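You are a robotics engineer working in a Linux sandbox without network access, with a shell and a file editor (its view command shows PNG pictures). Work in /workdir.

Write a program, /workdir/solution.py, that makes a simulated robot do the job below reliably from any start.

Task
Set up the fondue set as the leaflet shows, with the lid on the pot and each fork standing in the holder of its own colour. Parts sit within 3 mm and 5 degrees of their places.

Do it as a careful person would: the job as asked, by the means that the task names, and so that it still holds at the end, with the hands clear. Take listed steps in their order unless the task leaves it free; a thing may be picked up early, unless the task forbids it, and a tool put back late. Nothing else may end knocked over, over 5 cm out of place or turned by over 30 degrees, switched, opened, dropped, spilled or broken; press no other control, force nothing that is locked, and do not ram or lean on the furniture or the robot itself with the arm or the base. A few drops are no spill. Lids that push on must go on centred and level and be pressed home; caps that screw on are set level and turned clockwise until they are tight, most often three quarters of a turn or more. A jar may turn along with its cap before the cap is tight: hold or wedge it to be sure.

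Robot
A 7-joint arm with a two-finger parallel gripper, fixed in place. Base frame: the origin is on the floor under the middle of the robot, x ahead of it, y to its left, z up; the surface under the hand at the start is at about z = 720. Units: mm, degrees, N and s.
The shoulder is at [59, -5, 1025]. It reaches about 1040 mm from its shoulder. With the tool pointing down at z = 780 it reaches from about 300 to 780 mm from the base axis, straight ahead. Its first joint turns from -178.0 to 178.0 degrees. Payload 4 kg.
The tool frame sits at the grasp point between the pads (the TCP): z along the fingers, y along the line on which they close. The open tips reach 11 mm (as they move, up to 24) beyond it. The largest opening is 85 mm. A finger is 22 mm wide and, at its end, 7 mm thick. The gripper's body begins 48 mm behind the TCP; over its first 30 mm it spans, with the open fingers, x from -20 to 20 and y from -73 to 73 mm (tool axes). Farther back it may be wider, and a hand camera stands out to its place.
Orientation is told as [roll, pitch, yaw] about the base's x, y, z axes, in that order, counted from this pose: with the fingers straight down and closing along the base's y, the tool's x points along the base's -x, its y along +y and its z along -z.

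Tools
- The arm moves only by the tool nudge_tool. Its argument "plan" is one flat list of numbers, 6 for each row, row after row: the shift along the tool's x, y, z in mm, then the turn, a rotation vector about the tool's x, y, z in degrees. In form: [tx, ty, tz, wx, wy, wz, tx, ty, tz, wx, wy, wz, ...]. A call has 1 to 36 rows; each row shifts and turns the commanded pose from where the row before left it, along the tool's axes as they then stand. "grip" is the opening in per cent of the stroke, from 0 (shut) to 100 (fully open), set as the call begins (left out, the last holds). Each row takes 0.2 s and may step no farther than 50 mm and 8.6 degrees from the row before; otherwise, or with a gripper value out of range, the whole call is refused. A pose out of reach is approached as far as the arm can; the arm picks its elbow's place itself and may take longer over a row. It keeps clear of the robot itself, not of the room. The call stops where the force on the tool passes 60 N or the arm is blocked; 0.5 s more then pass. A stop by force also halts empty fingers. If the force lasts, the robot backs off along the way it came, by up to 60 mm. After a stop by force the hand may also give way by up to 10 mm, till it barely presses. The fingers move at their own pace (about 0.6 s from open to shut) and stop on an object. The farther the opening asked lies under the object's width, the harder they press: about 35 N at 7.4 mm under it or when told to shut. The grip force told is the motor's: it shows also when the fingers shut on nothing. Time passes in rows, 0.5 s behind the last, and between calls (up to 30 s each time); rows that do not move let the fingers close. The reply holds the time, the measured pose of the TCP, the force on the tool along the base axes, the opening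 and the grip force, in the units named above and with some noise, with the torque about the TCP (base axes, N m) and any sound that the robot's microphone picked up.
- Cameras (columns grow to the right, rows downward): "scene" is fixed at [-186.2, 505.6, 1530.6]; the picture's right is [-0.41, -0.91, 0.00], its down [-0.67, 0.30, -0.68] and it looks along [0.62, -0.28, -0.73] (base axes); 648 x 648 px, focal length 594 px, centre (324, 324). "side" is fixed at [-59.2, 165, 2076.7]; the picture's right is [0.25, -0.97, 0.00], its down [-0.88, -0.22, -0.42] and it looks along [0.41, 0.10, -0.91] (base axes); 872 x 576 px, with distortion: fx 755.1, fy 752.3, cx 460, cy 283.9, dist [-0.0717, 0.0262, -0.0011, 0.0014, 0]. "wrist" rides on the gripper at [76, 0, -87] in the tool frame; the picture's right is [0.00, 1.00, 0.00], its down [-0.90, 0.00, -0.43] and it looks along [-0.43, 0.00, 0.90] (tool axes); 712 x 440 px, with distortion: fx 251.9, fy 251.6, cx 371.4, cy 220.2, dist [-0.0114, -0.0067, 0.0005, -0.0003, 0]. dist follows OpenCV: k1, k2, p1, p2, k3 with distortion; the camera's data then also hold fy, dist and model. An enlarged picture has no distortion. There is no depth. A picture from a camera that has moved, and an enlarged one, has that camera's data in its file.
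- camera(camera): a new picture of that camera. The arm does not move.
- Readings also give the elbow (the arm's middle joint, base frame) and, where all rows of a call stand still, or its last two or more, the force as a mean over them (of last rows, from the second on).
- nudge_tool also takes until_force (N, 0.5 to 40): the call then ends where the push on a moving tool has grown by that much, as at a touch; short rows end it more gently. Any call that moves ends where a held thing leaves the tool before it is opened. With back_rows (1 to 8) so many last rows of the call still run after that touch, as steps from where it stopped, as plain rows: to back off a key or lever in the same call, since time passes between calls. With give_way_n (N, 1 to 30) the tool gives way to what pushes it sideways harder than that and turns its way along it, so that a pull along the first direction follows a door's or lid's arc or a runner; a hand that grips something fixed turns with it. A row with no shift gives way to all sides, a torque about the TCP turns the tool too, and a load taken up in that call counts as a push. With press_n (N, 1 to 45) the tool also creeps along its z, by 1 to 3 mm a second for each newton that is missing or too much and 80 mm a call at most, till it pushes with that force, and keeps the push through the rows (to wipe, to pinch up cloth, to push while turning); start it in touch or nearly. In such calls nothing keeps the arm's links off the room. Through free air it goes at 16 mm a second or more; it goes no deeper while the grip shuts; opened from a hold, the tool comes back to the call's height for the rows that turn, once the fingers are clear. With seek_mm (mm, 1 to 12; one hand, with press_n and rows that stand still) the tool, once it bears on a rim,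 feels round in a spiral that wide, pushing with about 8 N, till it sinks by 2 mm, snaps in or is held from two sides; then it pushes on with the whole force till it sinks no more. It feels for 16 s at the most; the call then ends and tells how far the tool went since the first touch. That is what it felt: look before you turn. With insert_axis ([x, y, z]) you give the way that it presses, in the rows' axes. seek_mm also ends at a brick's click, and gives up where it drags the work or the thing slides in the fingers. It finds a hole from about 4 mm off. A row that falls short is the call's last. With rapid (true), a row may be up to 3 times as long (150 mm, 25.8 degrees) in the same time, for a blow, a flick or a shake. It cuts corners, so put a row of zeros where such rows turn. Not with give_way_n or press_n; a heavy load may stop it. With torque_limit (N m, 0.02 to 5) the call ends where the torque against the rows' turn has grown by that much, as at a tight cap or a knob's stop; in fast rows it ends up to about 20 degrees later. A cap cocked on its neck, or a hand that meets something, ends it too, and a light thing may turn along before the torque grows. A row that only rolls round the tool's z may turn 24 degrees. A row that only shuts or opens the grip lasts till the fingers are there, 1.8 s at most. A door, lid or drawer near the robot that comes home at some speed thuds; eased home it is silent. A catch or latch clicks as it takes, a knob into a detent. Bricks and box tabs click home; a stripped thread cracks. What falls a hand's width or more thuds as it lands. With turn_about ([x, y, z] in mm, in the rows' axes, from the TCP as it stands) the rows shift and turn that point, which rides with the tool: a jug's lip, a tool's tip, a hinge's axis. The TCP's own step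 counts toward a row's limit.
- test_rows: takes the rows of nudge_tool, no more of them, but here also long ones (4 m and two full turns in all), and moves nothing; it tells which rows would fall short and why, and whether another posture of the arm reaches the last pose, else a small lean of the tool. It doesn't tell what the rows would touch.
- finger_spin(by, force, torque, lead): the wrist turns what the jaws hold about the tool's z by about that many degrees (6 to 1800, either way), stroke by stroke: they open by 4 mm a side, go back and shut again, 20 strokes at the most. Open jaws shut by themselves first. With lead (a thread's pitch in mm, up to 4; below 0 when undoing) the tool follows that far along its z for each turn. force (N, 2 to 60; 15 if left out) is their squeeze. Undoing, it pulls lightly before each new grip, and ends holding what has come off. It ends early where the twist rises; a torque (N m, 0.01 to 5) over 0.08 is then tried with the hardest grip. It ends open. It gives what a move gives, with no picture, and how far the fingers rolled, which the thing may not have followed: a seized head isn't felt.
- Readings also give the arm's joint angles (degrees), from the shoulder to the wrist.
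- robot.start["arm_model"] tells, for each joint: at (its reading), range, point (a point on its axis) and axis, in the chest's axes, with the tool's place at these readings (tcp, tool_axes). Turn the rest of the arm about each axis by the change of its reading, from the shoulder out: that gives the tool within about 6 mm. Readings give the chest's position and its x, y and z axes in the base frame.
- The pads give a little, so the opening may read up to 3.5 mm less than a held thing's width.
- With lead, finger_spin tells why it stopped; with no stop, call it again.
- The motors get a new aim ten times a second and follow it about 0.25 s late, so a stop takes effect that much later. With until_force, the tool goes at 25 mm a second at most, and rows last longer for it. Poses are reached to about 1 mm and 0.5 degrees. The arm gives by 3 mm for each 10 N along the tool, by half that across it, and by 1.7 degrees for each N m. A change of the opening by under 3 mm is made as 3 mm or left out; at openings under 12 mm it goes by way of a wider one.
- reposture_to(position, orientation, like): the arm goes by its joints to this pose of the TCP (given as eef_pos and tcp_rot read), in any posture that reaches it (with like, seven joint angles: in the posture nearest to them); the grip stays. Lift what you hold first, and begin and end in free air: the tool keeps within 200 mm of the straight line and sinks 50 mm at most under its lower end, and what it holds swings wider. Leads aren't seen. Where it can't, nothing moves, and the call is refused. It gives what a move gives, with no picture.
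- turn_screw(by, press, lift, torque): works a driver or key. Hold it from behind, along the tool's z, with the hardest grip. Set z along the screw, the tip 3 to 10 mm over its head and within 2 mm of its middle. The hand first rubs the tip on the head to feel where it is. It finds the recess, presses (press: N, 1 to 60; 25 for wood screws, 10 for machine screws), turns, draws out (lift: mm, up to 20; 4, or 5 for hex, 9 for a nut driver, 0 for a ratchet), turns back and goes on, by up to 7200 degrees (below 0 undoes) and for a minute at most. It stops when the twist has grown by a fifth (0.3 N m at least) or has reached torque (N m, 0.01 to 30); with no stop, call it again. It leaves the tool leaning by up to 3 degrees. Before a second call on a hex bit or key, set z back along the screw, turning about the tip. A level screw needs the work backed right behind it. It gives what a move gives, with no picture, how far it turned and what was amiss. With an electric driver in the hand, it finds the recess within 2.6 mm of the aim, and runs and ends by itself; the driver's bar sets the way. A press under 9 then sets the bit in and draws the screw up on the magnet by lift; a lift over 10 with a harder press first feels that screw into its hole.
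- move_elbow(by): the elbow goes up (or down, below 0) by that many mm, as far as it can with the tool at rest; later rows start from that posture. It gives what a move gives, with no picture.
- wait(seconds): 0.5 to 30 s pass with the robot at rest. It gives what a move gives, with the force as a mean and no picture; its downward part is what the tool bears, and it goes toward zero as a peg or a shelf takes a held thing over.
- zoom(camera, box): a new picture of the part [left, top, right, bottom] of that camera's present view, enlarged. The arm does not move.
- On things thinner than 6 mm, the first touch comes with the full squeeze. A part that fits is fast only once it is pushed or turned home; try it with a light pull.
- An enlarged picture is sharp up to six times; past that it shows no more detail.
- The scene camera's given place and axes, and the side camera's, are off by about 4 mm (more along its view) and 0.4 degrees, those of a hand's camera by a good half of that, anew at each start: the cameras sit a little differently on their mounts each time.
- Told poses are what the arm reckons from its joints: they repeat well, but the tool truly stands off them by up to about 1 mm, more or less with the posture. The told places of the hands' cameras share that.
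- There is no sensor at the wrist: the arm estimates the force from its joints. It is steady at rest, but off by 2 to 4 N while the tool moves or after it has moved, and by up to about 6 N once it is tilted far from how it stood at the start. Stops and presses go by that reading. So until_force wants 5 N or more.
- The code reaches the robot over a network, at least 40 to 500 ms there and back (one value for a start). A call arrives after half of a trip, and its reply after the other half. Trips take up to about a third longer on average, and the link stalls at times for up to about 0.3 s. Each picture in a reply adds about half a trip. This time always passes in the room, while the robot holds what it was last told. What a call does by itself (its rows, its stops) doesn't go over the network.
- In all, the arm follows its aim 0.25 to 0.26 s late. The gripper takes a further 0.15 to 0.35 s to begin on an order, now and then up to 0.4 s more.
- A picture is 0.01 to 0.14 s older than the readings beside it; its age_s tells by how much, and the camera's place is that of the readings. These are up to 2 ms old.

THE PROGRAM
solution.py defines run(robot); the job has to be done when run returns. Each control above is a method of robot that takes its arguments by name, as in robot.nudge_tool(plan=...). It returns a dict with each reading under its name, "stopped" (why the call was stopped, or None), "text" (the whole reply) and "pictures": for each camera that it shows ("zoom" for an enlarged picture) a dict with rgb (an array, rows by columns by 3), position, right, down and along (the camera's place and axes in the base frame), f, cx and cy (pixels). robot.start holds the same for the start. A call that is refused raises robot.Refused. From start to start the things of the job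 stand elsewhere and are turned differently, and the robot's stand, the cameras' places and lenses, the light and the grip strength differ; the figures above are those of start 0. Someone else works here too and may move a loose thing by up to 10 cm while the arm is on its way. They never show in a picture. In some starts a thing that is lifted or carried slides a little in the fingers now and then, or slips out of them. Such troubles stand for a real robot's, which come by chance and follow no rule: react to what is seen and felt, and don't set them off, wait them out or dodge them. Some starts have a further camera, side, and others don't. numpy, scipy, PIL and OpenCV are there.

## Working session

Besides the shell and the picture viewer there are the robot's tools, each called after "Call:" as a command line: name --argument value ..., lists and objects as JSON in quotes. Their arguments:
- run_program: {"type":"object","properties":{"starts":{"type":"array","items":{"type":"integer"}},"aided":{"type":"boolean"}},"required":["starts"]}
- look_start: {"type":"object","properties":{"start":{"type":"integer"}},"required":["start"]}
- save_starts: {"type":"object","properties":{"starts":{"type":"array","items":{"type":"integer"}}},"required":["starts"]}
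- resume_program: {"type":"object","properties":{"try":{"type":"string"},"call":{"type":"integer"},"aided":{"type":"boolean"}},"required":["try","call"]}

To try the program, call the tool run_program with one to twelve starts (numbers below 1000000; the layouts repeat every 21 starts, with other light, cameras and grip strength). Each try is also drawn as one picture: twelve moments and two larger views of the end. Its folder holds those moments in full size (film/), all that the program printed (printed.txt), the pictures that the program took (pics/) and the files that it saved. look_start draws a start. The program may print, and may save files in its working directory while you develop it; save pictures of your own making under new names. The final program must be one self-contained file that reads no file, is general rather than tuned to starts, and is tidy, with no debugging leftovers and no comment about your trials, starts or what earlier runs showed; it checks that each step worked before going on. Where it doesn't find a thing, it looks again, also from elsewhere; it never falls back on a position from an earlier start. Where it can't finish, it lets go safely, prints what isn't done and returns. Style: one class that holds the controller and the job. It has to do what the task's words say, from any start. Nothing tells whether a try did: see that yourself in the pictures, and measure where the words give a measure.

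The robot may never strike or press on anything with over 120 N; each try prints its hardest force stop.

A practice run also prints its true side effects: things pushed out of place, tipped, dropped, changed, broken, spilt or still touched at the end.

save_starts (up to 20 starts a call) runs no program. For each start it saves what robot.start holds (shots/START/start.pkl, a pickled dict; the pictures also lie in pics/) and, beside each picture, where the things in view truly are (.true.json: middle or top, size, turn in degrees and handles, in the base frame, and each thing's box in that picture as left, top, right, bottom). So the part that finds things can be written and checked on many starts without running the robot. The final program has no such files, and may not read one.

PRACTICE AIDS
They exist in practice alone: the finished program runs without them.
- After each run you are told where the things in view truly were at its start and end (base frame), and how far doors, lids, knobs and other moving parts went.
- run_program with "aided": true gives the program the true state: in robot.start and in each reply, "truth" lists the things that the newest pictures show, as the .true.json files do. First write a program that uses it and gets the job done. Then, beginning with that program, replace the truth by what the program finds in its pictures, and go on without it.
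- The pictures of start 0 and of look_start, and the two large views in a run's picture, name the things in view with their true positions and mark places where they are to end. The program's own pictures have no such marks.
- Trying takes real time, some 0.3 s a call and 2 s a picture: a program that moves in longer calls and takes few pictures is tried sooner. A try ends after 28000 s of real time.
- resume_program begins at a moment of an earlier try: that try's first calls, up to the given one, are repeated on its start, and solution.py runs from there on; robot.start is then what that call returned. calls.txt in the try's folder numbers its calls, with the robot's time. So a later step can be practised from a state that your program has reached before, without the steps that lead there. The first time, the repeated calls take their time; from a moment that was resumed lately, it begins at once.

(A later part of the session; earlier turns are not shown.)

```bash
cd /workdir && cat src/a_geometry.py src/b_models.py
```

```text
"""Sets up the fondue set: burner, legs, ring, pot, lid and forks, in the leaflet's order.

Every thing is modelled from a few turned or extruded solids. The models are found in the hand
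camera's pictures, fitted to their edges, and also serve to keep the hand clear of the other things.
Poses are 4 x 4 matrices in the robot's base frame; units are mm, degrees and N.
"""
import os, pickle, time  # DEV
from contextlib import suppress
from functools import lru_cache
from itertools import product
from types import SimpleNamespace

import cv2
import numpy as np
from numpy.linalg import inv, norm
from scipy.ndimage import label
from scipy.optimize import least_squares, linear_sum_assignment
from scipy.spatial import cKDTree
from scipy.spatial.transform import Rotation

# ---------------------------------------------------------------- poses

UP = np.array([0.0, 0.0, 1.0])


def shift(x=0.0, y=0.0, z=0.0):
    pose = np.eye(4)
    pose[:3, 3] = x, y, z
    return pose


def turn(axes, degrees):
    pose = np.eye(4)
    pose[:3, :3] = Rotation.from_euler(axes, degrees, degrees=True).as_matrix()
    return pose


def motion(step):
    """The pose of a shift (mm) and a rotation vector (degrees)."""
    pose = shift(*step[:3])
    pose[:3, :3] = Rotation.from_rotvec(step[3:6], degrees=True).as_matrix()
    return pose


def step_of(pose):
    return np.r_[pose[:3, 3], Rotation.from_matrix(pose[:3, :3]).as_rotvec(degrees=True)]


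def apply(pose, points):
    return np.asarray(points, float) @ pose[:3, :3].T + pose[:3, 3]


def unit(vectors):
    return vectors / (norm(vectors, axis=-1, keepdims=True) + 1e-12)


def wrap(degrees, period=360.0):
    return (degrees + period / 2) % period - period / 2


def bearing(vector):
    return np.degrees(np.arctan2(vector[1], vector[0]))


def heading(degrees):
    return turn("z", degrees)[:3, 0]


def angle_between(a, b):
    return np.degrees(np.arctan2(norm(np.cross(a, b)), a @ b))


def swing(a, b):
    """The shortest turn that takes direction a to direction b."""
    return motion(np.r_[0, 0, 0, unit(np.cross(a, b)) * angle_between(a, b)])


def tilt_of(pose):
    return angle_between(pose[:3, 2], UP)


def yaw_of(pose):
    return bearing((swing(pose[:3, 2], UP) @ pose)[:3, 0])


def level(position, yaw=0.0):
    return shift(*position) @ turn("z", yaw)


def raised(pose, height):
    return shift(z=height) @ pose


FINGERS_DOWN = turn("y", 180)


def hand_pose(position, yaw, lean=0.0):
    """The tool pointing down, leaning its fingers toward the camera's side by lean."""
    return level(position, yaw) @ FINGERS_DOWN @ turn("y", lean)


# ---------------------------------------------------------------- solids


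def solid(outline, half, frame, tint, seen):
    """An outline turned about z (half is None), or extruded along z by half to either side."""
    corners = np.array(outline, float)
    sides = np.roll(corners, -1, 0) - corners
    if np.sum(corners[:, 0] * sides[:, 1] - corners[:, 1] * sides[:, 0]) < 0:
        return solid(corners[::-1], half, frame, tint, seen)
    body = SimpleNamespace(corners=corners, sides=sides, normals=unit(sides[:, ::-1] * [1, -1]), half=half,
                           frame=np.eye(4) if frame is None else frame, tint=tint, seen=seen)
    skin = skin_of(body)
    body.skin = apply(body.frame, skin)
    body.centre = (body.skin.min(0) + body.skin.max(0)) / 2
    body.radius = norm(body.skin - body.centre, axis=1).max() + 1
    return body


def lathe(outline, tint=None, frame=None, seen=True):
    return solid(outline, None, frame, tint, seen)


def prism(outline, half, tint=None, frame=None, seen=True):
    return solid(outline, half, frame, tint, seen)


def tube(inner, outer, low, high, tint=None, frame=None, seen=True):
    return lathe([(inner, low), (outer, low), (outer, high), (inner, high)], tint, frame, seen)


def box(xs, ys, zs, tint=None, frame=np.eye(4), seen=True):
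    outline = [(xs[0], ys[0]), (xs[1], ys[0]), (xs[1], ys[1]), (xs[0], ys[1])]
    return prism(outline, abs(zs[1] - zs[0]) / 2, tint, frame @ shift(z=np.mean(zs)), seen)


def spread(length, spacing, least=1, most=200):
    count = int(np.clip(np.ceil(length / spacing), least, most))
    return (np.arange(count) + 0.5) / count


def encloses(body, points):
    a, b = body.corners, body.corners + body.sides
    x, y = points[:, :1], points[:, 1:2]
    crossing = a[:, 0] + (y - a[:, 1]) * body.sides[:, 0] / (body.sides[:, 1] + 1e-12)
    return (((a[:, 1] > y) != (b[:, 1] > y)) & (x < crossing)).sum(1) % 2 == 1


def skin_of(body):
    """Points spread over the surface, in the solid's own frame."""
    spacing = max(3.0, np.ptp(body.corners, axis=0).max() / 40)
    rim = np.vstack([corner + np.outer(np.linspace(0, 1, int(norm(side) / spacing) + 2)[:-1], side)
                     for corner, side in zip(body.corners, body.sides)])
    if body.half is None:
        rounds = [(r, z, 2 * np.pi * spread(2 * np.pi * r, spacing, most=300)) for r, z in rim]
        return np.vstack([np.c_[r * np.cos(a), r * np.sin(a), np.full(len(a), z)] for r, z, a in rounds])
    low, high = body.corners.min(0), body.corners.max(0)
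    grid = np.mgrid[low[0] + 1:high[0]:spacing, low[1] + 1:high[1]:spacing].reshape(2, -1).T
    face = grid[encloses(body, grid)]
    layers = [(rim, z) for z in np.linspace(-body.half, body.half, int(2 * body.half / spacing) + 2)]
    return np.vstack([np.c_[flat, np.full(len(flat), z)]
                      for flat, z in layers + [(face, -body.half), (face, body.half)]])


def first_hit(body, eye, rays):
    """How far each ray from the eye runs before it meets the solid, all in the solid's own frame."""
    (x0, y0), (dx, dy) = body.corners.T, body.sides.T
    with np.errstate(divide="ignore", invalid="ignore"):
        if body.half is None:
            flat = np.abs(dy) < 1e-9
            slope = np.where(flat, 0, dx / dy)
            start, growth = x0 + slope * (eye[2] - y0), slope * rays[:, 2:]
            a = np.sum(rays[:, :2] ** 2, 1)[:, None] - growth ** 2
            b = (rays[:, :2] @ eye[:2])[:, None] - start * growth
            root = np.sqrt(b * b - a * (eye[:2] @ eye[:2] - start ** 2))
            runs = np.where(flat, (y0 - eye[2]) / rays[:, 2:], np.stack([-b - root, -b + root]) / a)
            radius = np.hypot(eye[0] + runs * rays[:, :1], eye[1] + runs * rays[:, 1:2])
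            share = np.where(flat, (radius - x0) / dx, (eye[2] + runs * rays[:, 2:] - y0) / dy)
            return np.where((share >= 0) & (share <= 1) & (runs > 0), runs, np.inf).min((0, 2))
        cross = rays[:, :1] * dy - rays[:, 1:2] * dx
        runs = ((x0 - eye[0]) * dy - (y0 - eye[1]) * dx) / cross
        share = ((x0 - eye[0]) * rays[:, 1:2] - (y0 - eye[1]) * rays[:, :1]) / cross
        met = (share >= 0) & (share <= 1) & (runs > 0) & (np.abs(eye[2] + runs * rays[:, 2:]) <= body.half)
        cap = (np.copysign(body.half, eye[2]) - eye[2]) / rays[:, 2]
        capped = (cap > 0) & encloses(body, eye[:2] + cap[:, None] * rays[:, :2])
        return np.minimum(np.where(met, runs, np.inf).min(1), np.where(capped, cap, np.inf))


def in_sight(points, eye, things):
    """Which points the eye sees past the things, given as (solids, pose)."""
    rays, lengths = unit(points - eye), norm(points - eye, axis=1)
    free = np.ones(len(points), bool)
    for solids, pose in things:
        for body in solids:
            offset = apply(pose, body.centre) - eye
            near = free & (offset @ offset - (rays @ offset) ** 2 < body.radius ** 2)
            if near.any():
                back = inv(pose @ body.frame)
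                free[near] = first_hit(body, apply(back, eye), rays[near] @ back[:3, :3].T) > lengths[near] - 0.6
    return free


def edges_of(body, eye):
    """The creases and outlines that the eye may see, as rows of point, direction and whether it is an outline.

    The directions run clockwise round the solid as the eye sees it.
    """
    found = []

    def add(points, direction, one, other, outline=False):
        sight = eye - points
        front = np.sum(sight * one, 1) > 0, np.sum(sight * other, 1) > 0
        outline = outline | (front[0] != front[1])
        crease = front[0] & (np.sum(np.atleast_2d(one * other), 1) < 0.93)
        sense = np.where(np.sum(np.cross(direction, sight) * (one + other), 1) > 0, 1, -1)
        found.append(np.c_[points, sense[:, None] * direction, outline][outline | crease])

    for corner, side, normal, before in zip(body.corners, body.sides, body.normals, np.roll(body.normals, 1, 0)):
        along = corner + np.outer(spread(norm(side), 2.5, most=30), side)
        if body.half is not None:
            normal, before = np.r_[normal, 0], np.r_[before, 0]
            for sign in (-1, 1):
                add(np.c_[along, np.full(len(along), sign * body.half)], unit(np.r_[side, 0]), normal, sign * UP)
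            heights = (2 * spread(2 * body.half, 2.5, most=30) - 1) * body.half
            add(np.r_[corner, 0] + np.outer(heights, UP), UP, normal, before)
            continue
        if corner[0] > 0.5:
            a = 2 * np.pi * spread(2 * np.pi * corner[0], 2.5, 10, 96)
            out = np.c_[np.cos(a), np.sin(a), 0 * a]
            add(corner[0] * out + corner[1] * UP, np.cross(UP, out),
                normal[0] * out + normal[1] * UP, before[0] * out + before[1] * UP)
        if normal[0] > 0.1 and norm(side) > 2.4:
            cosine = (corner[0] + normal[1] / normal[0] * (corner[1] - eye[2])) / (np.hypot(*eye[:2]) + 1e-9)
            for sign in (-1, 1) if abs(cosine) < 1 else ():
                out = heading(bearing(eye) + sign * np.degrees(np.arccos(cosine)))
                add(np.outer(along[:, 0], out) + np.outer(along[:, 1], UP), unit(side[0] * out + side[1] * UP),
                    out, out, True)
    return np.vstack(found)


def visible_edges(solids, pose, eye, others=()):
    """Points and directions of a thing's edges in sight of the eye, and which of them are outlines."""
    found = []
    for body in solids:
        if body.seen:
            frame = pose @ body.frame
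            rows = edges_of(body, apply(inv(frame), eye))
            found.append(np.c_[apply(frame, rows[:, :3]), rows[:, 3:6] @ frame[:3, :3].T, rows[:, 6]])
    rows = np.vstack(found)
    rows = rows[in_sight(rows[:, :3], eye, [(solids, pose), *others])]
    return rows[:, :3], rows[:, 3:6], rows[:, 6]


def visible_tints(solids, pose, eye, others=()):
    """For each tint of a thing, the points of that tint in sight of the eye."""
    found = {}
    for tint in dict.fromkeys(body.tint for body in solids if body.tint):
        points = apply(pose, np.vstack([body.skin for body in solids if body.tint == tint]))
        points = points[::len(points) // 1500 + 1]
        found[tint] = points[in_sight(points, eye, [(solids, pose), *others])]
    return found


def cloud_of(solids):
    return np.vstack([body.skin for body in solids])


# ---------------------------------------------------------------- the kit and the hand

TABLE = 720.0
UPRIGHT = turn("x", 90)
PLATE_RADIUS, PLATE_TOP = 117.9, 9.2
HOLDER_TOP = 59.0
HOLDERS = [level(102 * heading(a)) for a in (-50, -25, 0, 230, 205, 180)]
SOCKETS = [level(62 * heading(a) + PLATE_TOP * UP, a) for a in (270, 30, 150)]
POCKETS = [shift(0, y, 11) for y in (-52, 0, 52)]
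BLOCK_HOLES = [shift(x, y, 46) for x in (-43, 0, 43) for y in (-22, 22)]
FORK_TINTS = ("red", "orange", "yellow", "green", "blue", "white")


def socket(frame, tint, length, width, height):
    walls = [box((s * length, s * (length + 4)), (-width - 4, width + 4), (0, height), tint, frame, False)
             for s in (-1, 1)]
    return walls + [box((-length, length), (s * width, s * (width + 4)), (0, height), tint, frame, False)
                    for s in (-1, 1)]


def fork_solids(tint):
    handle = [(0, 92), (4.1, 92), (6.1, 99.5), (6.55, 140), (6.45, 160), (4.5, 165), (0, 165)]
    return [lathe(handle, tint), tube(0, 2.35, 21, 92), tube(0, 3.1, 0, 23, seen=False)]


SOLIDS = {
    "base": [tube(0, PLATE_RADIUS, 0, PLATE_TOP, "iron"),
             lathe([(27.4, PLATE_TOP), (31.9, PLATE_TOP), (31.9, 16.2), (29.5, 16.2), (27.4, 14)], "iron"),
             *[lathe([(4, PLATE_TOP), (8.9, PLATE_TOP), (8.9, HOLDER_TOP), (6.55, HOLDER_TOP), (4, 56)], None, at)
               for at in HOLDERS],
             *[wall for at in SOCKETS for wall in socket(at, None, 8.2, 5.2, 18)]],
    "cup": [lathe([(0, 0), (25.5, 0), (27, 1.5), (27, 26.5), (25.5, 27.8), (24, 27.8), (24, 3.5), (0, 3.5)])],
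    "tin": [lathe([(0, 0), (20.8, 0), (22.6, 2.6), (22.6, 33.4), (20.8, 36.2), (0, 36.2)]),
            tube(0, 18.35, 36.2, 36.5, "gel")],
    "collar": [lathe([(23, 0), (26.7, 0), (26.7, 9.8), (25, 17.2), (12, 17.2), (12, 13), (23, 13)], "brass"),
               *[tube(0, 2.15, 17.2, 17.3, None, level(18.3 * heading(a))) for a in range(0, 360, 30)]],
    "leg": [prism([(-6.4, 0), (6.4, 0), (8, 2), (8, 20), (13, 32), (23.5, 48), (25.5, 62), (18.5, 76), (18.5, 85),
                   (1.5, 85), (4, 77), (12, 62), (10, 48), (-1.5, 32), (-8, 20), (-8, 2)], 5, "iron", UPRIGHT),
            lathe([(0, 85), (3.5, 85), (3.5, 93.7), (1, 98), (0, 98)], "iron", shift(10))],
    "ring": [lathe([(51.4, 0), (64.5, 0), (64.5, 9.8), (53.6, 9.8), (51.4, 7.6)], "iron"),
             *[tube(4, 10.3, 0, 10, "iron", level(72 * heading(a))) for a in (30, 150, 270)]],
    "pot": [lathe([(0, 6), (58.5, 6), (63, 12), (65.5, 35), (66, 62), (63, 62), (62.5, 35), (60, 13), (0, 13)]),
            tube(0, 50.5, 0, 6), tube(0, 52, 13, 13.5, "cream", seen=False),
            *[prism([(64, -17.5), (83, -14.5), (86, -11.5), (86, 11.5), (83, 14.5), (64, 17.5)], 3.7, "red",
                    level(49.8 * UP, a)) for a in (0, 180)]],
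    "lid": [lathe([(0, 6), (66, 6), (66, 9), (50, 14), (20, 18), (0, 18)], "red"), tube(0, 61, 0, 6),
            lathe([(0, 18), (8, 18), (8, 27), (14.8, 29), (14.8, 37.5), (12.5, 40.6), (0, 40.6)], "iron")],
    "rack": [box((-30, 30), (-75, 75), (0, 10.5), "wood"),
             *[wall for at in POCKETS for wall in socket(at, None, 8.8, 5.8, 14)]],
    "block": [box((-60, 60), (-36, 36), (0, 46), "wood"), *[tube(0, 4.2, 0, 0.1, None, at) for at in BLOCK_HOLES]],
    "leaflet": [box((-210, 210), (0, 25), (0, 1), "paper"), box((-210, 210), (-25, 0), (0, 1), "table", seen=False),
                box((-210, 210), (0, 2), (0, 320), None, turn("x", -22), False)],
    "fork": fork_solids(None),
    **{tint + " fork": fork_solids(tint) for tint in FORK_TINTS},
}
LEGS = ("first leg", "second leg", "third leg")
FORKS = tuple(tint + " fork" for tint in FORK_TINTS)
SOLIDS.update(dict.fromkeys(LEGS, SOLIDS["leg"]))

# How a thing is looked for on the table: the height of its telling face, and the turn after which it repeats.
FACES = {"base": (PLATE_TOP, 0), "cup": (28, 0), "tin": (36, 0), "collar": (17, 30), "ring": (10, 120),
         "pot": (58, 180), "lid": (9, 0), "rack": (10.5, 180), "block": (46, 180), "leaflet": (1, 360)}

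# Hue and its tolerance, range of saturation, and range of brightness against the table's.
TINTS = {"table": (140, 35, 0.14, 0.45, -9, 9), "iron": (0, 180, 0, 0.22, -9, -0.4),
         "paper": (0, 180, 0, 0.12, -0.45, 9), "white": (0, 180, 0, 0.15, -0.8, 9),
         "cream": (-68, 40, 0.06, 0.3, -0.6, 9), "wood": (-58, 25, 0.17, 0.6, -1.3, 9),
         "brass": (-78, 22, 0.3, 9, -9, 9), "gel": (166, 20, 0.3, 9, -9, 9),
         "red": (-2, 19, 0.3, 9, -9, 9), "orange": (-42, 20, 0.3, 9, -9, 9), "yellow": (-82, 19, 0.45, 9, -9, 9),
         "green": (-146, 30, 0.25, 9, -9, 9), "blue": (122, 22, 0.38, 9, -9, 9)}
TABLE_CHROMA = np.array([-0.20, 0.17])

MOUNT = shift(75.6, 0, -87.4) @ turn("zy", [90, -25.5])
SHOULDER = np.array([60.0, 0.0, 1025.0])
UPPER_ARM, FOREARM, WRIST_LENGTH = 420.8, 314.3, 309.5
FULL_OPENING = 85.0

HAND_BODY = [box((-20, 20), (-42, 42), (-100, -48)), tube(0, 40, -320, -100)]
HAND_FITTINGS = [box((-56, -30), (-18, 18), (-123, -84)), box((38, 80), (-46, 46), (-168, -140)),
                 box((62, 99), (-20, 20), (-117, -82))]


def finger_reach(opening):
    """How far the tips stand beyond the TCP."""
    return np.sqrt(57.15 ** 2 - (opening / 2 - 6.2) ** 2) - 33.15


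@lru_cache(maxsize=None)
def hand_solids(opening):
    h, t = opening / 2, finger_reach(opening)
    knuckle = np.array([60 + 0.17 * opening, -68 - 0.29 * opening])
    pad = [(h, t), (h + 7, t), (h + 7, t - 6), (h + 13, t - 8), (h + 13, t - 38), (h, t - 38)]
    link = [(h + 1, t - 38), (h + 14, t - 38), (h + 32, t - 47), knuckle, knuckle - [8, 8], (30, -96), (6, -72)]
    sides = [turn("xz", [90, 90 * sign]) for sign in (-1, 1)]
    return HAND_BODY + [prism(part, half, None, side) for side in sides for part, half in ((pad, 11), (link, 16))]


@lru_cache(maxsize=None)
def hand_cloud(opening):
    points = cloud_of(hand_solids(opening) + HAND_FITTINGS)
    return np.vstack([thinned(points[points[:, 2] > -45], 4.0), thinned(points[points[:, 2] <= -45], 8.0)])


@lru_cache(maxsize=None)
def thing_cloud(kind):
    return thinned(cloud_of(SOLIDS[kind]), 3.0)


def kind_of(name):
    return name.split()[-1]


def thinned(points, cell):
    return points[np.unique(np.floor(points / cell), axis=0, return_index=True)[1]]


def grasp_of(pose, width, cost=0.0):
    """The tool's pose in a part's frame, the part's width there, and how much this grasp is a makeshift."""
    return SimpleNamespace(pose=pose, width=width, cost=cost)


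def pinch(point, yaw, lean, width, cost=0.0, frame=np.eye(4)):
    """A grasp with the lowest corner of the fingertips at the height of the point."""
    tips = np.array(point) + 11 * abs(np.sin(np.radians(lean))) * UP
    return grasp_of(frame @ hand_pose(tips, yaw, lean) @ shift(z=-finger_reach(width)), width, cost)


def across(tips, width, leans=(0, 12, 24, -12)):
    return [pinch(tips * UP, yaw, lean, width) for yaw in range(0, 360, 15) for lean in leans]


def by_wall(radius, tips, width, angles, leans, cost=0.0):
    return [pinch(radius * heading(a) + tips * UP, a + side, lean, width, cost)
            for a in angles for side in (-90, 90) for lean in leans]


def lying(height, frame):
    """A part's pose on its side, with its top toward -x and the origin of the frame at that height."""
    return shift(z=height) @ turn("y", -90) @ inv(frame)


def askew(rest, places, tips, width, leans, cost=0.0):
    """Grasps of a lying part that lean toward its top, so that the hand can set it upright."""
    return [pinch([x + min(lean / 4, 7.5), 0, tips], yaw, sign * lean, width, cost, inv(rest))
            for x in places for yaw, sign in ((0, -1), (180, 1)) for lean in leans]


def handling(grasps, margin, standoff, depth, spin):
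    """How a part is handled: its grasps, how much wider the fingers open for them and from how far they
    approach, how deep the part goes into its seat, and the turn after which it fits the seat again.
    """
    return SimpleNamespace(grasps=grasps, margin=margin, standoff=standoff, depth=depth, spin=spin)


# The poses in which a part may lie after a fall, and the height of its outline there.
FALLEN = {"cup": [(lying(27, shift(z=17)), 27)], "tin": [(lying(22.6, shift(z=31)), 22.6)],
          "fork": [(lying(6.5, shift(z=135)), 6.5)],
          "leg": [(lying(height, shift(17.75, 0, 55) @ turn("zy", angles)), face) for angles, height, face in
                  (((-90, 8), 5, 10), ((90, 8), 5, 10), ((0, 8), 20.4, 21), ((180, 15), 7.4, 19))]}


def leg_grasps():
    """By the top, best with the camera inside the bow, where it sees the foot; a lying leg by its middle or an end."""
    grasps = [grasp_of(hand_pose([12, 0, 84], 0, -lean), 10) for lean in (0, 10, 20, 30)]
    grasps += [grasp_of(hand_pose([12, 0, 84], 180, lean), 10, 45) for lean in (0, 20, 30)]
    leans = (-30, -15, 0, 25, 35, 45, 55)
    for (flat, _), (on_edge, _), side in zip(FALLEN["leg"][:2], FALLEN["leg"][2:], (-90, 90)):
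        grasps += askew(flat, [0], 1.5, 14, leans) + askew(lying(5, level(11 * UP, side)), [0], 1.5, 16, leans[:5], 10)
        grasps += askew(lying(5, shift(8.6, 0, 36) @ turn("zy", [side, 32])), [0], 1.5, 13, (-45, -25, 25, 45), 20)
        grasps += askew(on_edge, [0], 3, 10, leans) + askew(on_edge, [-25, 40], 3, 10, leans, 10)
    return grasps


HANDLING = {
    "cup": handling(across(11, 54) + askew(FALLEN["cup"][0][0], [-3], 17, 54, (0, 35, 45, 55)), 22, 45, 7, 15),
    "tin": handling(across(26.5, 45) + askew(FALLEN["tin"][0][0], [-11], 13, 45, (0, 45, 55)), 24, 40, 25, 15),
    "collar": handling(across(2.5, 53), 22, 45, 13, 30),
    "leg": handling(leg_grasps(), 18, 55, 18, 360),
    "ring": handling(by_wall(66.2, 1.3, 32, (30, 150, 270), (-12, 0, 12))
                     + by_wall(58, 1.3, 14, (90, 210, 330), (-12, 0, 12), 40), 20, 45, 13, 120),
    "pot": handling(by_wall(64.3, 31, 5, [*range(40, 141, 10), *range(220, 321, 10)], (-24, -12, 0, 12, 24)),
                    25, 60, 6, 180),
    "lid": handling(across(22, 30), 26, 45, 6, 15),
    "fork": handling(across(128, 13, [0]) + askew(FALLEN["fork"][0][0], [0, -18, 18], 1.2, 13, (0, 22, 34, 46))
                     + askew(FALLEN["fork"][0][0], [60, 80, 100], 1.2, 5, (0, -25, -45), 10), 15, 60, 50, 15),
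}

# What centres each part, and the part's pose from there, its height counted from the table.
SEATS = {"cup": ("base", shift(z=PLATE_TOP)), "tin": ("cup", shift(z=12.7)), "collar": ("tin", shift(z=36.5)),
         **{name: ("base", at) for name, at in zip(LEGS, SOCKETS[1:] + SOCKETS[:1])},
         "ring": ("base", shift(z=94.2)), "pot": ("ring", level(98.2 * UP, 90)), "lid": ("pot", shift(z=154.2))}
```

```bash
cd /workdir && cat src/c_vision.py
```

```text
# ---------------------------------------------------------------- pictures

SWELL = 0.12
SURE, FAINT = 0.4, 0.28


def view_of(picture, camera, hand=()):
    """A picture with the pose of its camera, and the hand where that may hide things."""
    rgb = picture["rgb"].astype(np.float32)
    tones = cv2.GaussianBlur(np.sqrt(rgb + 8), (0, 0), 0.7)
    grain = np.median(norm(tones[::3, 2:] - tones[::3, :-2], axis=2))
    logs = np.log(cv2.GaussianBlur(rgb, (0, 0), 1.0) + 6)
    colour = np.dstack([logs[..., 0] - logs[..., 1], logs[..., 2] - logs[..., 1], logs.mean(2)])
    return SimpleNamespace(camera=camera, hand=list(hand), tones=tones, colour=colour, grain=max(grain, 0.04),
                           heeded=np.ones(rgb.shape[:2], np.float32),
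                           rgb=picture["rgb"],  # DEV
                           **lens_of(picture))


def lens_of(picture):
    return dict(focal=np.array([picture["f"], picture.get("fy", picture["f"])]),
                centre=np.array([picture["cx"], picture["cy"]]) - 0.5,
                dist=picture.get("dist", np.zeros(5)), size=np.array(picture["rgb"].shape[1::-1]))


def told_camera(picture):
    pose = shift(*picture["position"])
    pose[:3, :3] = Rotation.from_matrix(np.c_[picture["right"], picture["down"], picture["along"]]).as_matrix()
    return pose


def project(view, points):
    """The pixels of the points, and which of them lie in the picture."""
    local = apply(inv(view.camera), points)
    depth = np.maximum(local[..., 2], 1.0)
    x, y = local[..., 0] / depth, local[..., 1] / depth
    k1, k2, p1, p2, k3 = view.dist
    r = np.minimum(x * x + y * y, 3.0)
    gain = 1 + r * (k1 + r * (k2 + r * k3))
    pixels = view.centre + view.focal * np.stack([x * gain + 2 * p1 * x * y + p2 * (r + 2 * x * x),
                                                  y * gain + 2 * p2 * x * y + p1 * (r + 2 * y * y)], -1)
    return pixels, (local[..., 2] > 1) & np.all((pixels > 1) & (pixels < view.size - 2), -1)


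def sample(image, pixels):
    grid = pixels.astype(np.float32)
    values = cv2.remap(image, grid if grid.ndim == 3 else grid[None], None, cv2.INTER_LINEAR,
                       borderMode=cv2.BORDER_REPLICATE)
    return values if grid.ndim == 3 else values[0]


def has_tint(colour, tint):
    hue, tolerance, pale, deep, dark, bright = TINTS[tint]
    a, b, light = np.moveaxis(colour, -1, 0)
    saturation = np.hypot(a, b)
    return ((np.abs(wrap(np.degrees(np.arctan2(b, a)) - hue)) <= tolerance)
            & (saturation >= pale) & (saturation <= deep) & (light >= dark) & (light <= bright))


def table_colour(view):
    """The table is the bluest large surface in a wide view."""
    colour = cv2.blur(view.colour, (9, 9))[::4, ::4].reshape(-1, 3)
    blueness = colour[:, 1] - colour[:, 0]
    return np.median(colour[blueness > np.percentile(blueness, 92) - 0.12], 0)


def balance(view, table):
    """Takes the colour cast out of a view, and counts its brightness from the table's."""
    view.colour -= np.r_[table[:2] - TABLE_CHROMA, table[2]].astype(np.float32)
    thin = view.colour[::4, ::4]
    lights = thin[has_tint(thin, "table"), 2]
    if len(lights) > 0.08 * thin[..., 2].size:
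        view.colour[..., 2] -= np.percentile(lights, 60)
    return view


def apart_from(view, things):
    """The view without the edges that the known things account for."""
    heeded, eye = np.ones_like(view.heeded), view.camera[:3, 3]
    for solids, pose in things:
        points, directions, _ = visible_edges(solids, pose, eye)
        ends, inside = project(view, points[:, None] + directions[:, None] * [[-3], [3]])
        breadth = int(2 + 2 * view.focal[0] / norm(pose[:3, 3] - eye))
        cv2.polylines(heeded, list(np.round(ends[inside.any(1)]).astype(np.int32)), False, 0, breadth)
    return SimpleNamespace(**{**vars(view), "heeded": heeded})


def colours_at(points, views, things):
    """The colours that the views show at those of the points that are in sight."""
    found = [np.zeros((0, 3))]
    for view in views:
        pixels, inside = project(view, points)
        inside &= in_sight(points, view.camera[:3, 3], [*things, *view.hand])
        if inside.any():
            found.append(sample(view.colour, pixels[inside]))
    return np.vstack(found)


def tint_share(kind, pose, views, others=()):
    """The share of a thing's tinted surface that the views show in that tint."""
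    matches = []
    for tint in dict.fromkeys(body.tint for body in SOLIDS[kind] if body.tint):
        points = apply(pose, cloud_of([body for body in SOLIDS[kind] if body.tint == tint]))
        colours = colours_at(points[::len(points) // 1500 + 1], views, [(SOLIDS[kind], pose), *others])
        matches.extend(has_tint(colours, tint))
    return float(np.mean(matches)) if matches else 1.0


def flat_maps(views, grid, tints):
    """Edge directions and tints on a level grid, as the mean of the views that show each cell."""
    maps, count = np.zeros((2 + len(tints), *grid.shape[:2]), np.float32), np.zeros(grid.shape[:2], np.float32)
    for view in views:
        pixels, shown = project(view, grid)
        coarse = grid[::4, ::4]
        free = in_sight(coarse.reshape(-1, 3), view.camera[:3, 3], view.hand).reshape(coarse.shape[:2])
        free = cv2.erode(free.astype(np.uint8), np.ones((3, 3), np.uint8))
        shown &= cv2.resize(free, grid.shape[1::-1], interpolation=cv2.INTER_NEAREST) > 0
        tones, colour = sample(view.tones, pixels), sample(view.colour, pixels)
        gx, gy = cv2.Sobel(tones, cv2.CV_32F, 1, 0) / 4, cv2.Sobel(tones, cv2.CV_32F, 0, 1) / 4
        energy = (np.sum(gx * gx + gy * gy, 2) + 0.8) / np.maximum(sample(view.heeded, pixels), 1e-3)
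        layers = [np.sum(gy * gy - gx * gx, 2) / energy, -2 * np.sum(gx * gy, 2) / energy]
        maps += shown * np.array(layers + [has_tint(colour, tint) for tint in tints], np.float32)
        count += shown
    return maps / np.maximum(count, 1)


def search(kind, rest, face, period, views, centre, reach, cell=2.0):
    """The likeliest places of a thing that lies as rest says, its telling face at the height face.

    Returns (score, pose) pairs, the best first.
    """
    solids, eye = SOLIDS[kind], np.array([0.3, 0.2, 1e5])
    points, directions, _ = visible_edges(solids, rest, eye)
    on_face = (np.abs(points[:, 2] - face) < 7) & (np.abs(directions[:, 2]) < 0.5)
    points, directions = points[on_face], directions[on_face]
    tints = visible_tints(solids, rest, eye)
    steps = np.arange(-reach, reach, cell)
    grid = np.dstack([*np.meshgrid(centre[0] + steps, centre[1] + steps), np.full((len(steps),) * 2, face)])
    maps = flat_maps(views, grid, tints)
    span = norm(points[:, :2], axis=1).max()
    half = int(max(norm(p[:, :2], axis=1).max(initial=0) for p in [points, *tints.values()]) / cell) + 2

    def response(layer, where, values):
        kernel = np.zeros((2 * half + 1,) * 2, np.float32)
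        cells = np.round(where[:, :2] / cell).astype(int) + half
        np.add.at(kernel, (cells[:, 1], cells[:, 0]), values / max(len(where), 1))
        return cv2.filter2D(layer, -1, kernel, borderType=cv2.BORDER_CONSTANT)

    best, best_yaw = np.full(grid.shape[:2], -1.0), np.zeros(grid.shape[:2])
    for yaw in np.arange(0, period, max(3.0, np.degrees(2.5 * cell / span))) if period else [0.0]:
        spin = turn("z", yaw)
        doubled = 2 * np.radians(bearing(directions.T) + yaw)
        score = sum(response(layer, apply(spin, points), part(doubled)) for layer, part in zip(maps, (np.cos, np.sin)))
        shares = [response(layer, apply(spin, where), 1.0) for layer, where in zip(maps[2:], tints.values())]
        score = score * (0.15 + 0.85 * np.mean(shares, 0)) if shares else score
        best_yaw[score > best] = yaw
        best = np.maximum(best, score)
    found = []
    for _ in range(6):
        row, column = np.unravel_index(best.argmax(), best.shape)
        found.append((best[row, column], level([*grid[row, column, :2], 0], best_yaw[row, column]) @ rest))
        cv2.circle(best, (int(column), int(row)), int(min(span, 40) / cell), -1.0, -1)
    return found


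def rods(tint, views, things, centre, reach, cell=4.0):
    """Poses along the rods of that tint that the views show round the centre, apart from the known things."""
    steps = np.arange(-reach, reach, cell)
    grid = centre + np.stack(np.meshgrid(steps, steps, np.arange(cell / 2, 200, cell)), -1)
    votes = []
    for view in views:
        verdict = np.where(has_tint(view.colour, tint), 1, -2).astype(np.float32)
        for solids, pose in [*things, *view.hand]:
            for body in solids:
                pixels, inside = project(view, apply(pose, body.skin))
                if body.tint in (tint, None) and inside.any():
                    cv2.fillConvexPoly(verdict, cv2.convexHull(np.round(pixels[inside]).astype(np.int32)), 0)
        pixels, shown = project(view, grid.reshape(len(steps), -1, 3))
        votes.append((sample(verdict, pixels) * shown).reshape(grid.shape[:3]))
    labels = label(np.sum(votes, 0) > 1.7, np.ones((3, 3, 3)))[0]
    found = []
    for number in 1 + np.argsort(-np.bincount(labels.ravel())[1:])[:12]:
        points = grid[labels == number]
        middle = points.mean(0)
        axis = np.linalg.svd(points - middle, full_matrices=False)[2][0]
        if 35 < np.ptp(points @ axis) < 120:
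            found += [shift(*middle) @ swing(UP, sign * axis) for sign in (-1, 1)]
    return found[:8]


def trace(kind, pose, view, others, reach):
    """Looks across each visible edge of a thing for the edges in the picture, up to reach mm to either side.

    Returns rows of point, direction of the search, whether it is an outline, weight, pixel size, six offsets and
    their six strengths.
    """
    eye = view.camera[:3, 3]
    points, directions, outline = visible_edges(SOLIDS[kind], pose, eye, [*others, *view.hand])
    across = np.cross(unit(points - eye), directions)
    keep = project(view, points)[1] & (norm(across, axis=1) > 0.15)
    if keep.sum() < 6:
        return np.zeros((0, 21))
    edges = np.c_[points, unit(across), outline][keep]
    weights = evened(edges, ((0.6 + 0.4 * outline) * norm(across, axis=1))[keep])
    points, across = edges[:, :3], edges[:, 3:6]
    pixel = np.median(apply(inv(view.camera), points)[:, 2]) / view.focal[0]
    count = int(reach / pixel) + 5
    offsets = np.arange(-count, count + 1) * pixel
    line = points[:, None] + offsets[:, None] * across[:, None]
    along = 1.5 * pixel * np.cross(across, unit(points - eye))[:, None]
    middle, shown = project(view, line)
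    beside = project(view, line + along)[0] - middle
    tones = [sample(view.tones, middle + k * beside) for k in (-1, 0, 1)]
    mean = sum(tones) / 3
    slope = norm(mean[:, 2:] - mean[:, :-2], axis=2) * shown[:, 1:-1]
    oblique = norm(tones[2] - tones[0], axis=2)[:, 2:-2] / 1.5
    before, peak, after = slope[:, :-2], slope[:, 1:-1], slope[:, 2:]
    excess = np.maximum(peak - 0.7 * oblique - 2 * view.grain, 0) * ((peak > before) & (peak >= after))
    excess *= sample(view.heeded, middle[:, 2:-2])
    curvature = np.minimum(before - 2 * peak + after, -1e-6)
    places = offsets[2:-2] + pixel * np.clip((before - after) / (2 * curvature), -1, 1)
    top = np.argsort(-excess, 1)[:, :6]
    strengths = np.take_along_axis(excess / (excess + 0.35), top, 1)
    return np.c_[edges, weights, np.full(len(points), pixel), np.take_along_axis(places, top, 1), strengths]


def levers(rows, frame):
    """How far each traced edge goes across itself for a unit step (mm, degree) along or about the frame's axes,
    and for each mm by which the thing looks stouter than it is.
    """
    across = rows[:, 3:6]
    turns = np.radians(np.cross(rows[:, :3] - frame[:3, 3], across))
    return np.c_[across @ frame[:3, :3], turns @ frame[:3, :3], rows[:, 6]]


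def evened(edges, weights):
    """Gives more weight to the few edges that alone tell of some motion, such as the ends of a long thing."""
    arms = levers(edges, shift(*edges[:, :3].mean(0)))[:, :6]
    pull = np.sum(arms @ inv(arms.T * weights @ arms / weights.sum() + 0.01 * np.eye(6)) * arms, 1)
    return weights * np.clip(pull / np.average(pull, weights=weights), 0.5, 6)


def agreement(rows, moved, blur):
    """For each edge, moved across by moved: how well the picture bears it out, and where it shows it."""
    gaps = rows[:, 9:15] - moved[:, None]
    votes = rows[:, 15:] * np.exp(-0.5 * (gaps / np.maximum(blur, 0.8 * rows[:, 8:9])) ** 2)
    best = votes.argmax(1)[:, None]
    return np.take_along_axis(votes, best, 1)[:, 0], np.take_along_axis(rows[:, 9:15], best, 1)[:, 0]


def scatter_step(rows, arms, so_far, reach, blur):
    """The step, in units of the prior's spread, that best lays the edges on the picture's: by random search."""
    rows, arms = rows[::len(rows) // 500 + 1], arms[::len(rows) // 500 + 1]
    cell, size = max(blur / 6, 0.15), len(so_far)
    table = np.array([sum(agreement(rows, np.full(len(rows), s), b)[0] for b in (blur, max(blur / 4, 0.35)))
                      for s in np.arange(-reach, reach, cell)]).T
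    table = np.pad(table * (rows[:, 7] / rows[:, 7].sum())[:, None], ((0, 0), (1, 1))).astype(np.float32)
    shape = np.linalg.cholesky(inv(np.eye(size) + arms.T @ arms / len(arms) / (0.4 * reach) ** 2))
    random, steps = np.random.default_rng(0), np.zeros((1, size))
    for width, kept in ((1.2, 80), (0.4, 50), (0.2, 25), (0.1, 1)):
        tries = steps[random.integers(len(steps), size=1500)] + width * random.normal(size=(1500, size)) @ shape.T
        steps = np.vstack([steps, tries])
        cells = np.clip(((steps @ arms.T + reach) / cell + 1.5).astype(int), 0, table.shape[1] - 1)
        score = 60 * table[np.arange(len(rows)), cells].sum(1) - 0.5 * np.sum((so_far + steps) ** 2, 1)
        steps = steps[np.argsort(-score)[:kept]]
    return steps[0]


def settle_step(rows, arms, so_far, blur):
    """The same by reweighted least squares, for a model that already lies close."""
    step = np.zeros(len(so_far))
    trust = min(1.0, 100 / rows[:, 7].sum()) / 0.2 ** 2
    for _ in range(10):
        votes, places = agreement(rows, arms @ step, blur)
        weighted = arms.T * (trust * votes * rows[:, 7])
        step = np.linalg.solve(weighted @ arms + np.eye(len(step)), weighted @ places - so_far)
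    return step


def fit(kind, guess, views, slack, others=(), frame=None, reach=6.0):
    """Fits a thing to the edges in the views. It may stand off the guess by about slack along and about the
    frame's axes. Returns its pose, and the share of its edges that the pictures bear out.
    """
    frame, slack = guess if frame is None else frame, np.r_[slack, SWELL]
    total, pose, support = np.zeros(7), guess, 0.0
    rounds = [(reach, reach / 6), (reach / 2, reach / 12)] if reach > 3 else []
    for span, blur in rounds + [(2.0, 0.35), (1.2, None), (1.0, None)]:
        rows = np.vstack([trace(kind, pose, view, others, span) for view in views])
        if len(rows) < 12:
            return guess, 0.0
        arms = levers(rows, shift(*frame[:3, :3] @ (total * slack)[:3]) @ frame) * slack
        total[6] = 0
        step = scatter_step(rows, arms, total, span, blur) if blur else settle_step(rows, arms, total, 0.3)
        total = total + step
        pose = frame @ motion(total * slack) @ inv(frame) @ guess
        support = np.average(agreement(rows, arms @ step, 0.35)[0], weights=rows[:, 7])
    fit.swell = total[6] * SWELL  # DEV
    return pose, support


def fit_held(kind, guess, views):
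    """Fits a thing in the fingers: where it was gripped, unless the views speak for its having slid or swung."""
    tool = views[0].tool
    frame = tool @ turn("y", np.degrees(np.arctan2(-tool[2, 0], -tool[2, 2])))
    pose, support = fit(kind, guess, views, [0.2, 0.6, 0.3, 1, 0.3, 0.6], (), frame, 4)
    options = [(support + 0.06, pose, support)]
    for drop in range(-8, 33, 8):
        pose, support = fit(kind, shift(*frame[:3, 2] * drop) @ guess, views, [0.6, 0.6, 3, 2, 5, 1], (), frame, 14)
        options.append((support, pose, support))
    fit_held.scores = np.array([o[2] for o in options])  # DEV
    return max(options, key=lambda option: option[0])[1:]


def calibrate(kind, sightings):
    """The turn and shift of the camera on its mount that make all sightings of a level thing agree.

    A sighting is a camera's pose and the thing's pose as that camera sees it. Returns the camera's
    correction, the thing's pose and what is left of their disagreement in mm.
    """
    points = thing_cloud(kind)[::40]
    first = sightings[0][1]
    start = level(first[:3, 3], yaw_of(first))

    def misses(values):
        correction, pose = motion(values[:6]), start @ motion(values[6:])
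        found = [values[:6] / [3, 3, 3, 0.4, 0.4, 0.4], values[9:11] / 0.05, [(pose[2, 3] - TABLE) / 0.4]]
        for camera, seen in sightings:
            wanted, local = apply(inv(camera) @ seen, points), apply(inv(camera @ correction) @ pose, points)
            found.append((local[:, :2] * wanted[:, 2:] / local[:, 2:] - wanted[:, :2]).ravel() * 8 / len(points) ** 0.5)
        return np.concatenate(found)

    result = least_squares(misses, np.zeros(12))
    left = np.sqrt(np.sum(result.fun[9:] ** 2) / len(sightings)) / 8
    return motion(result.x[:6]), start @ motion(result.x[6:]), left
```

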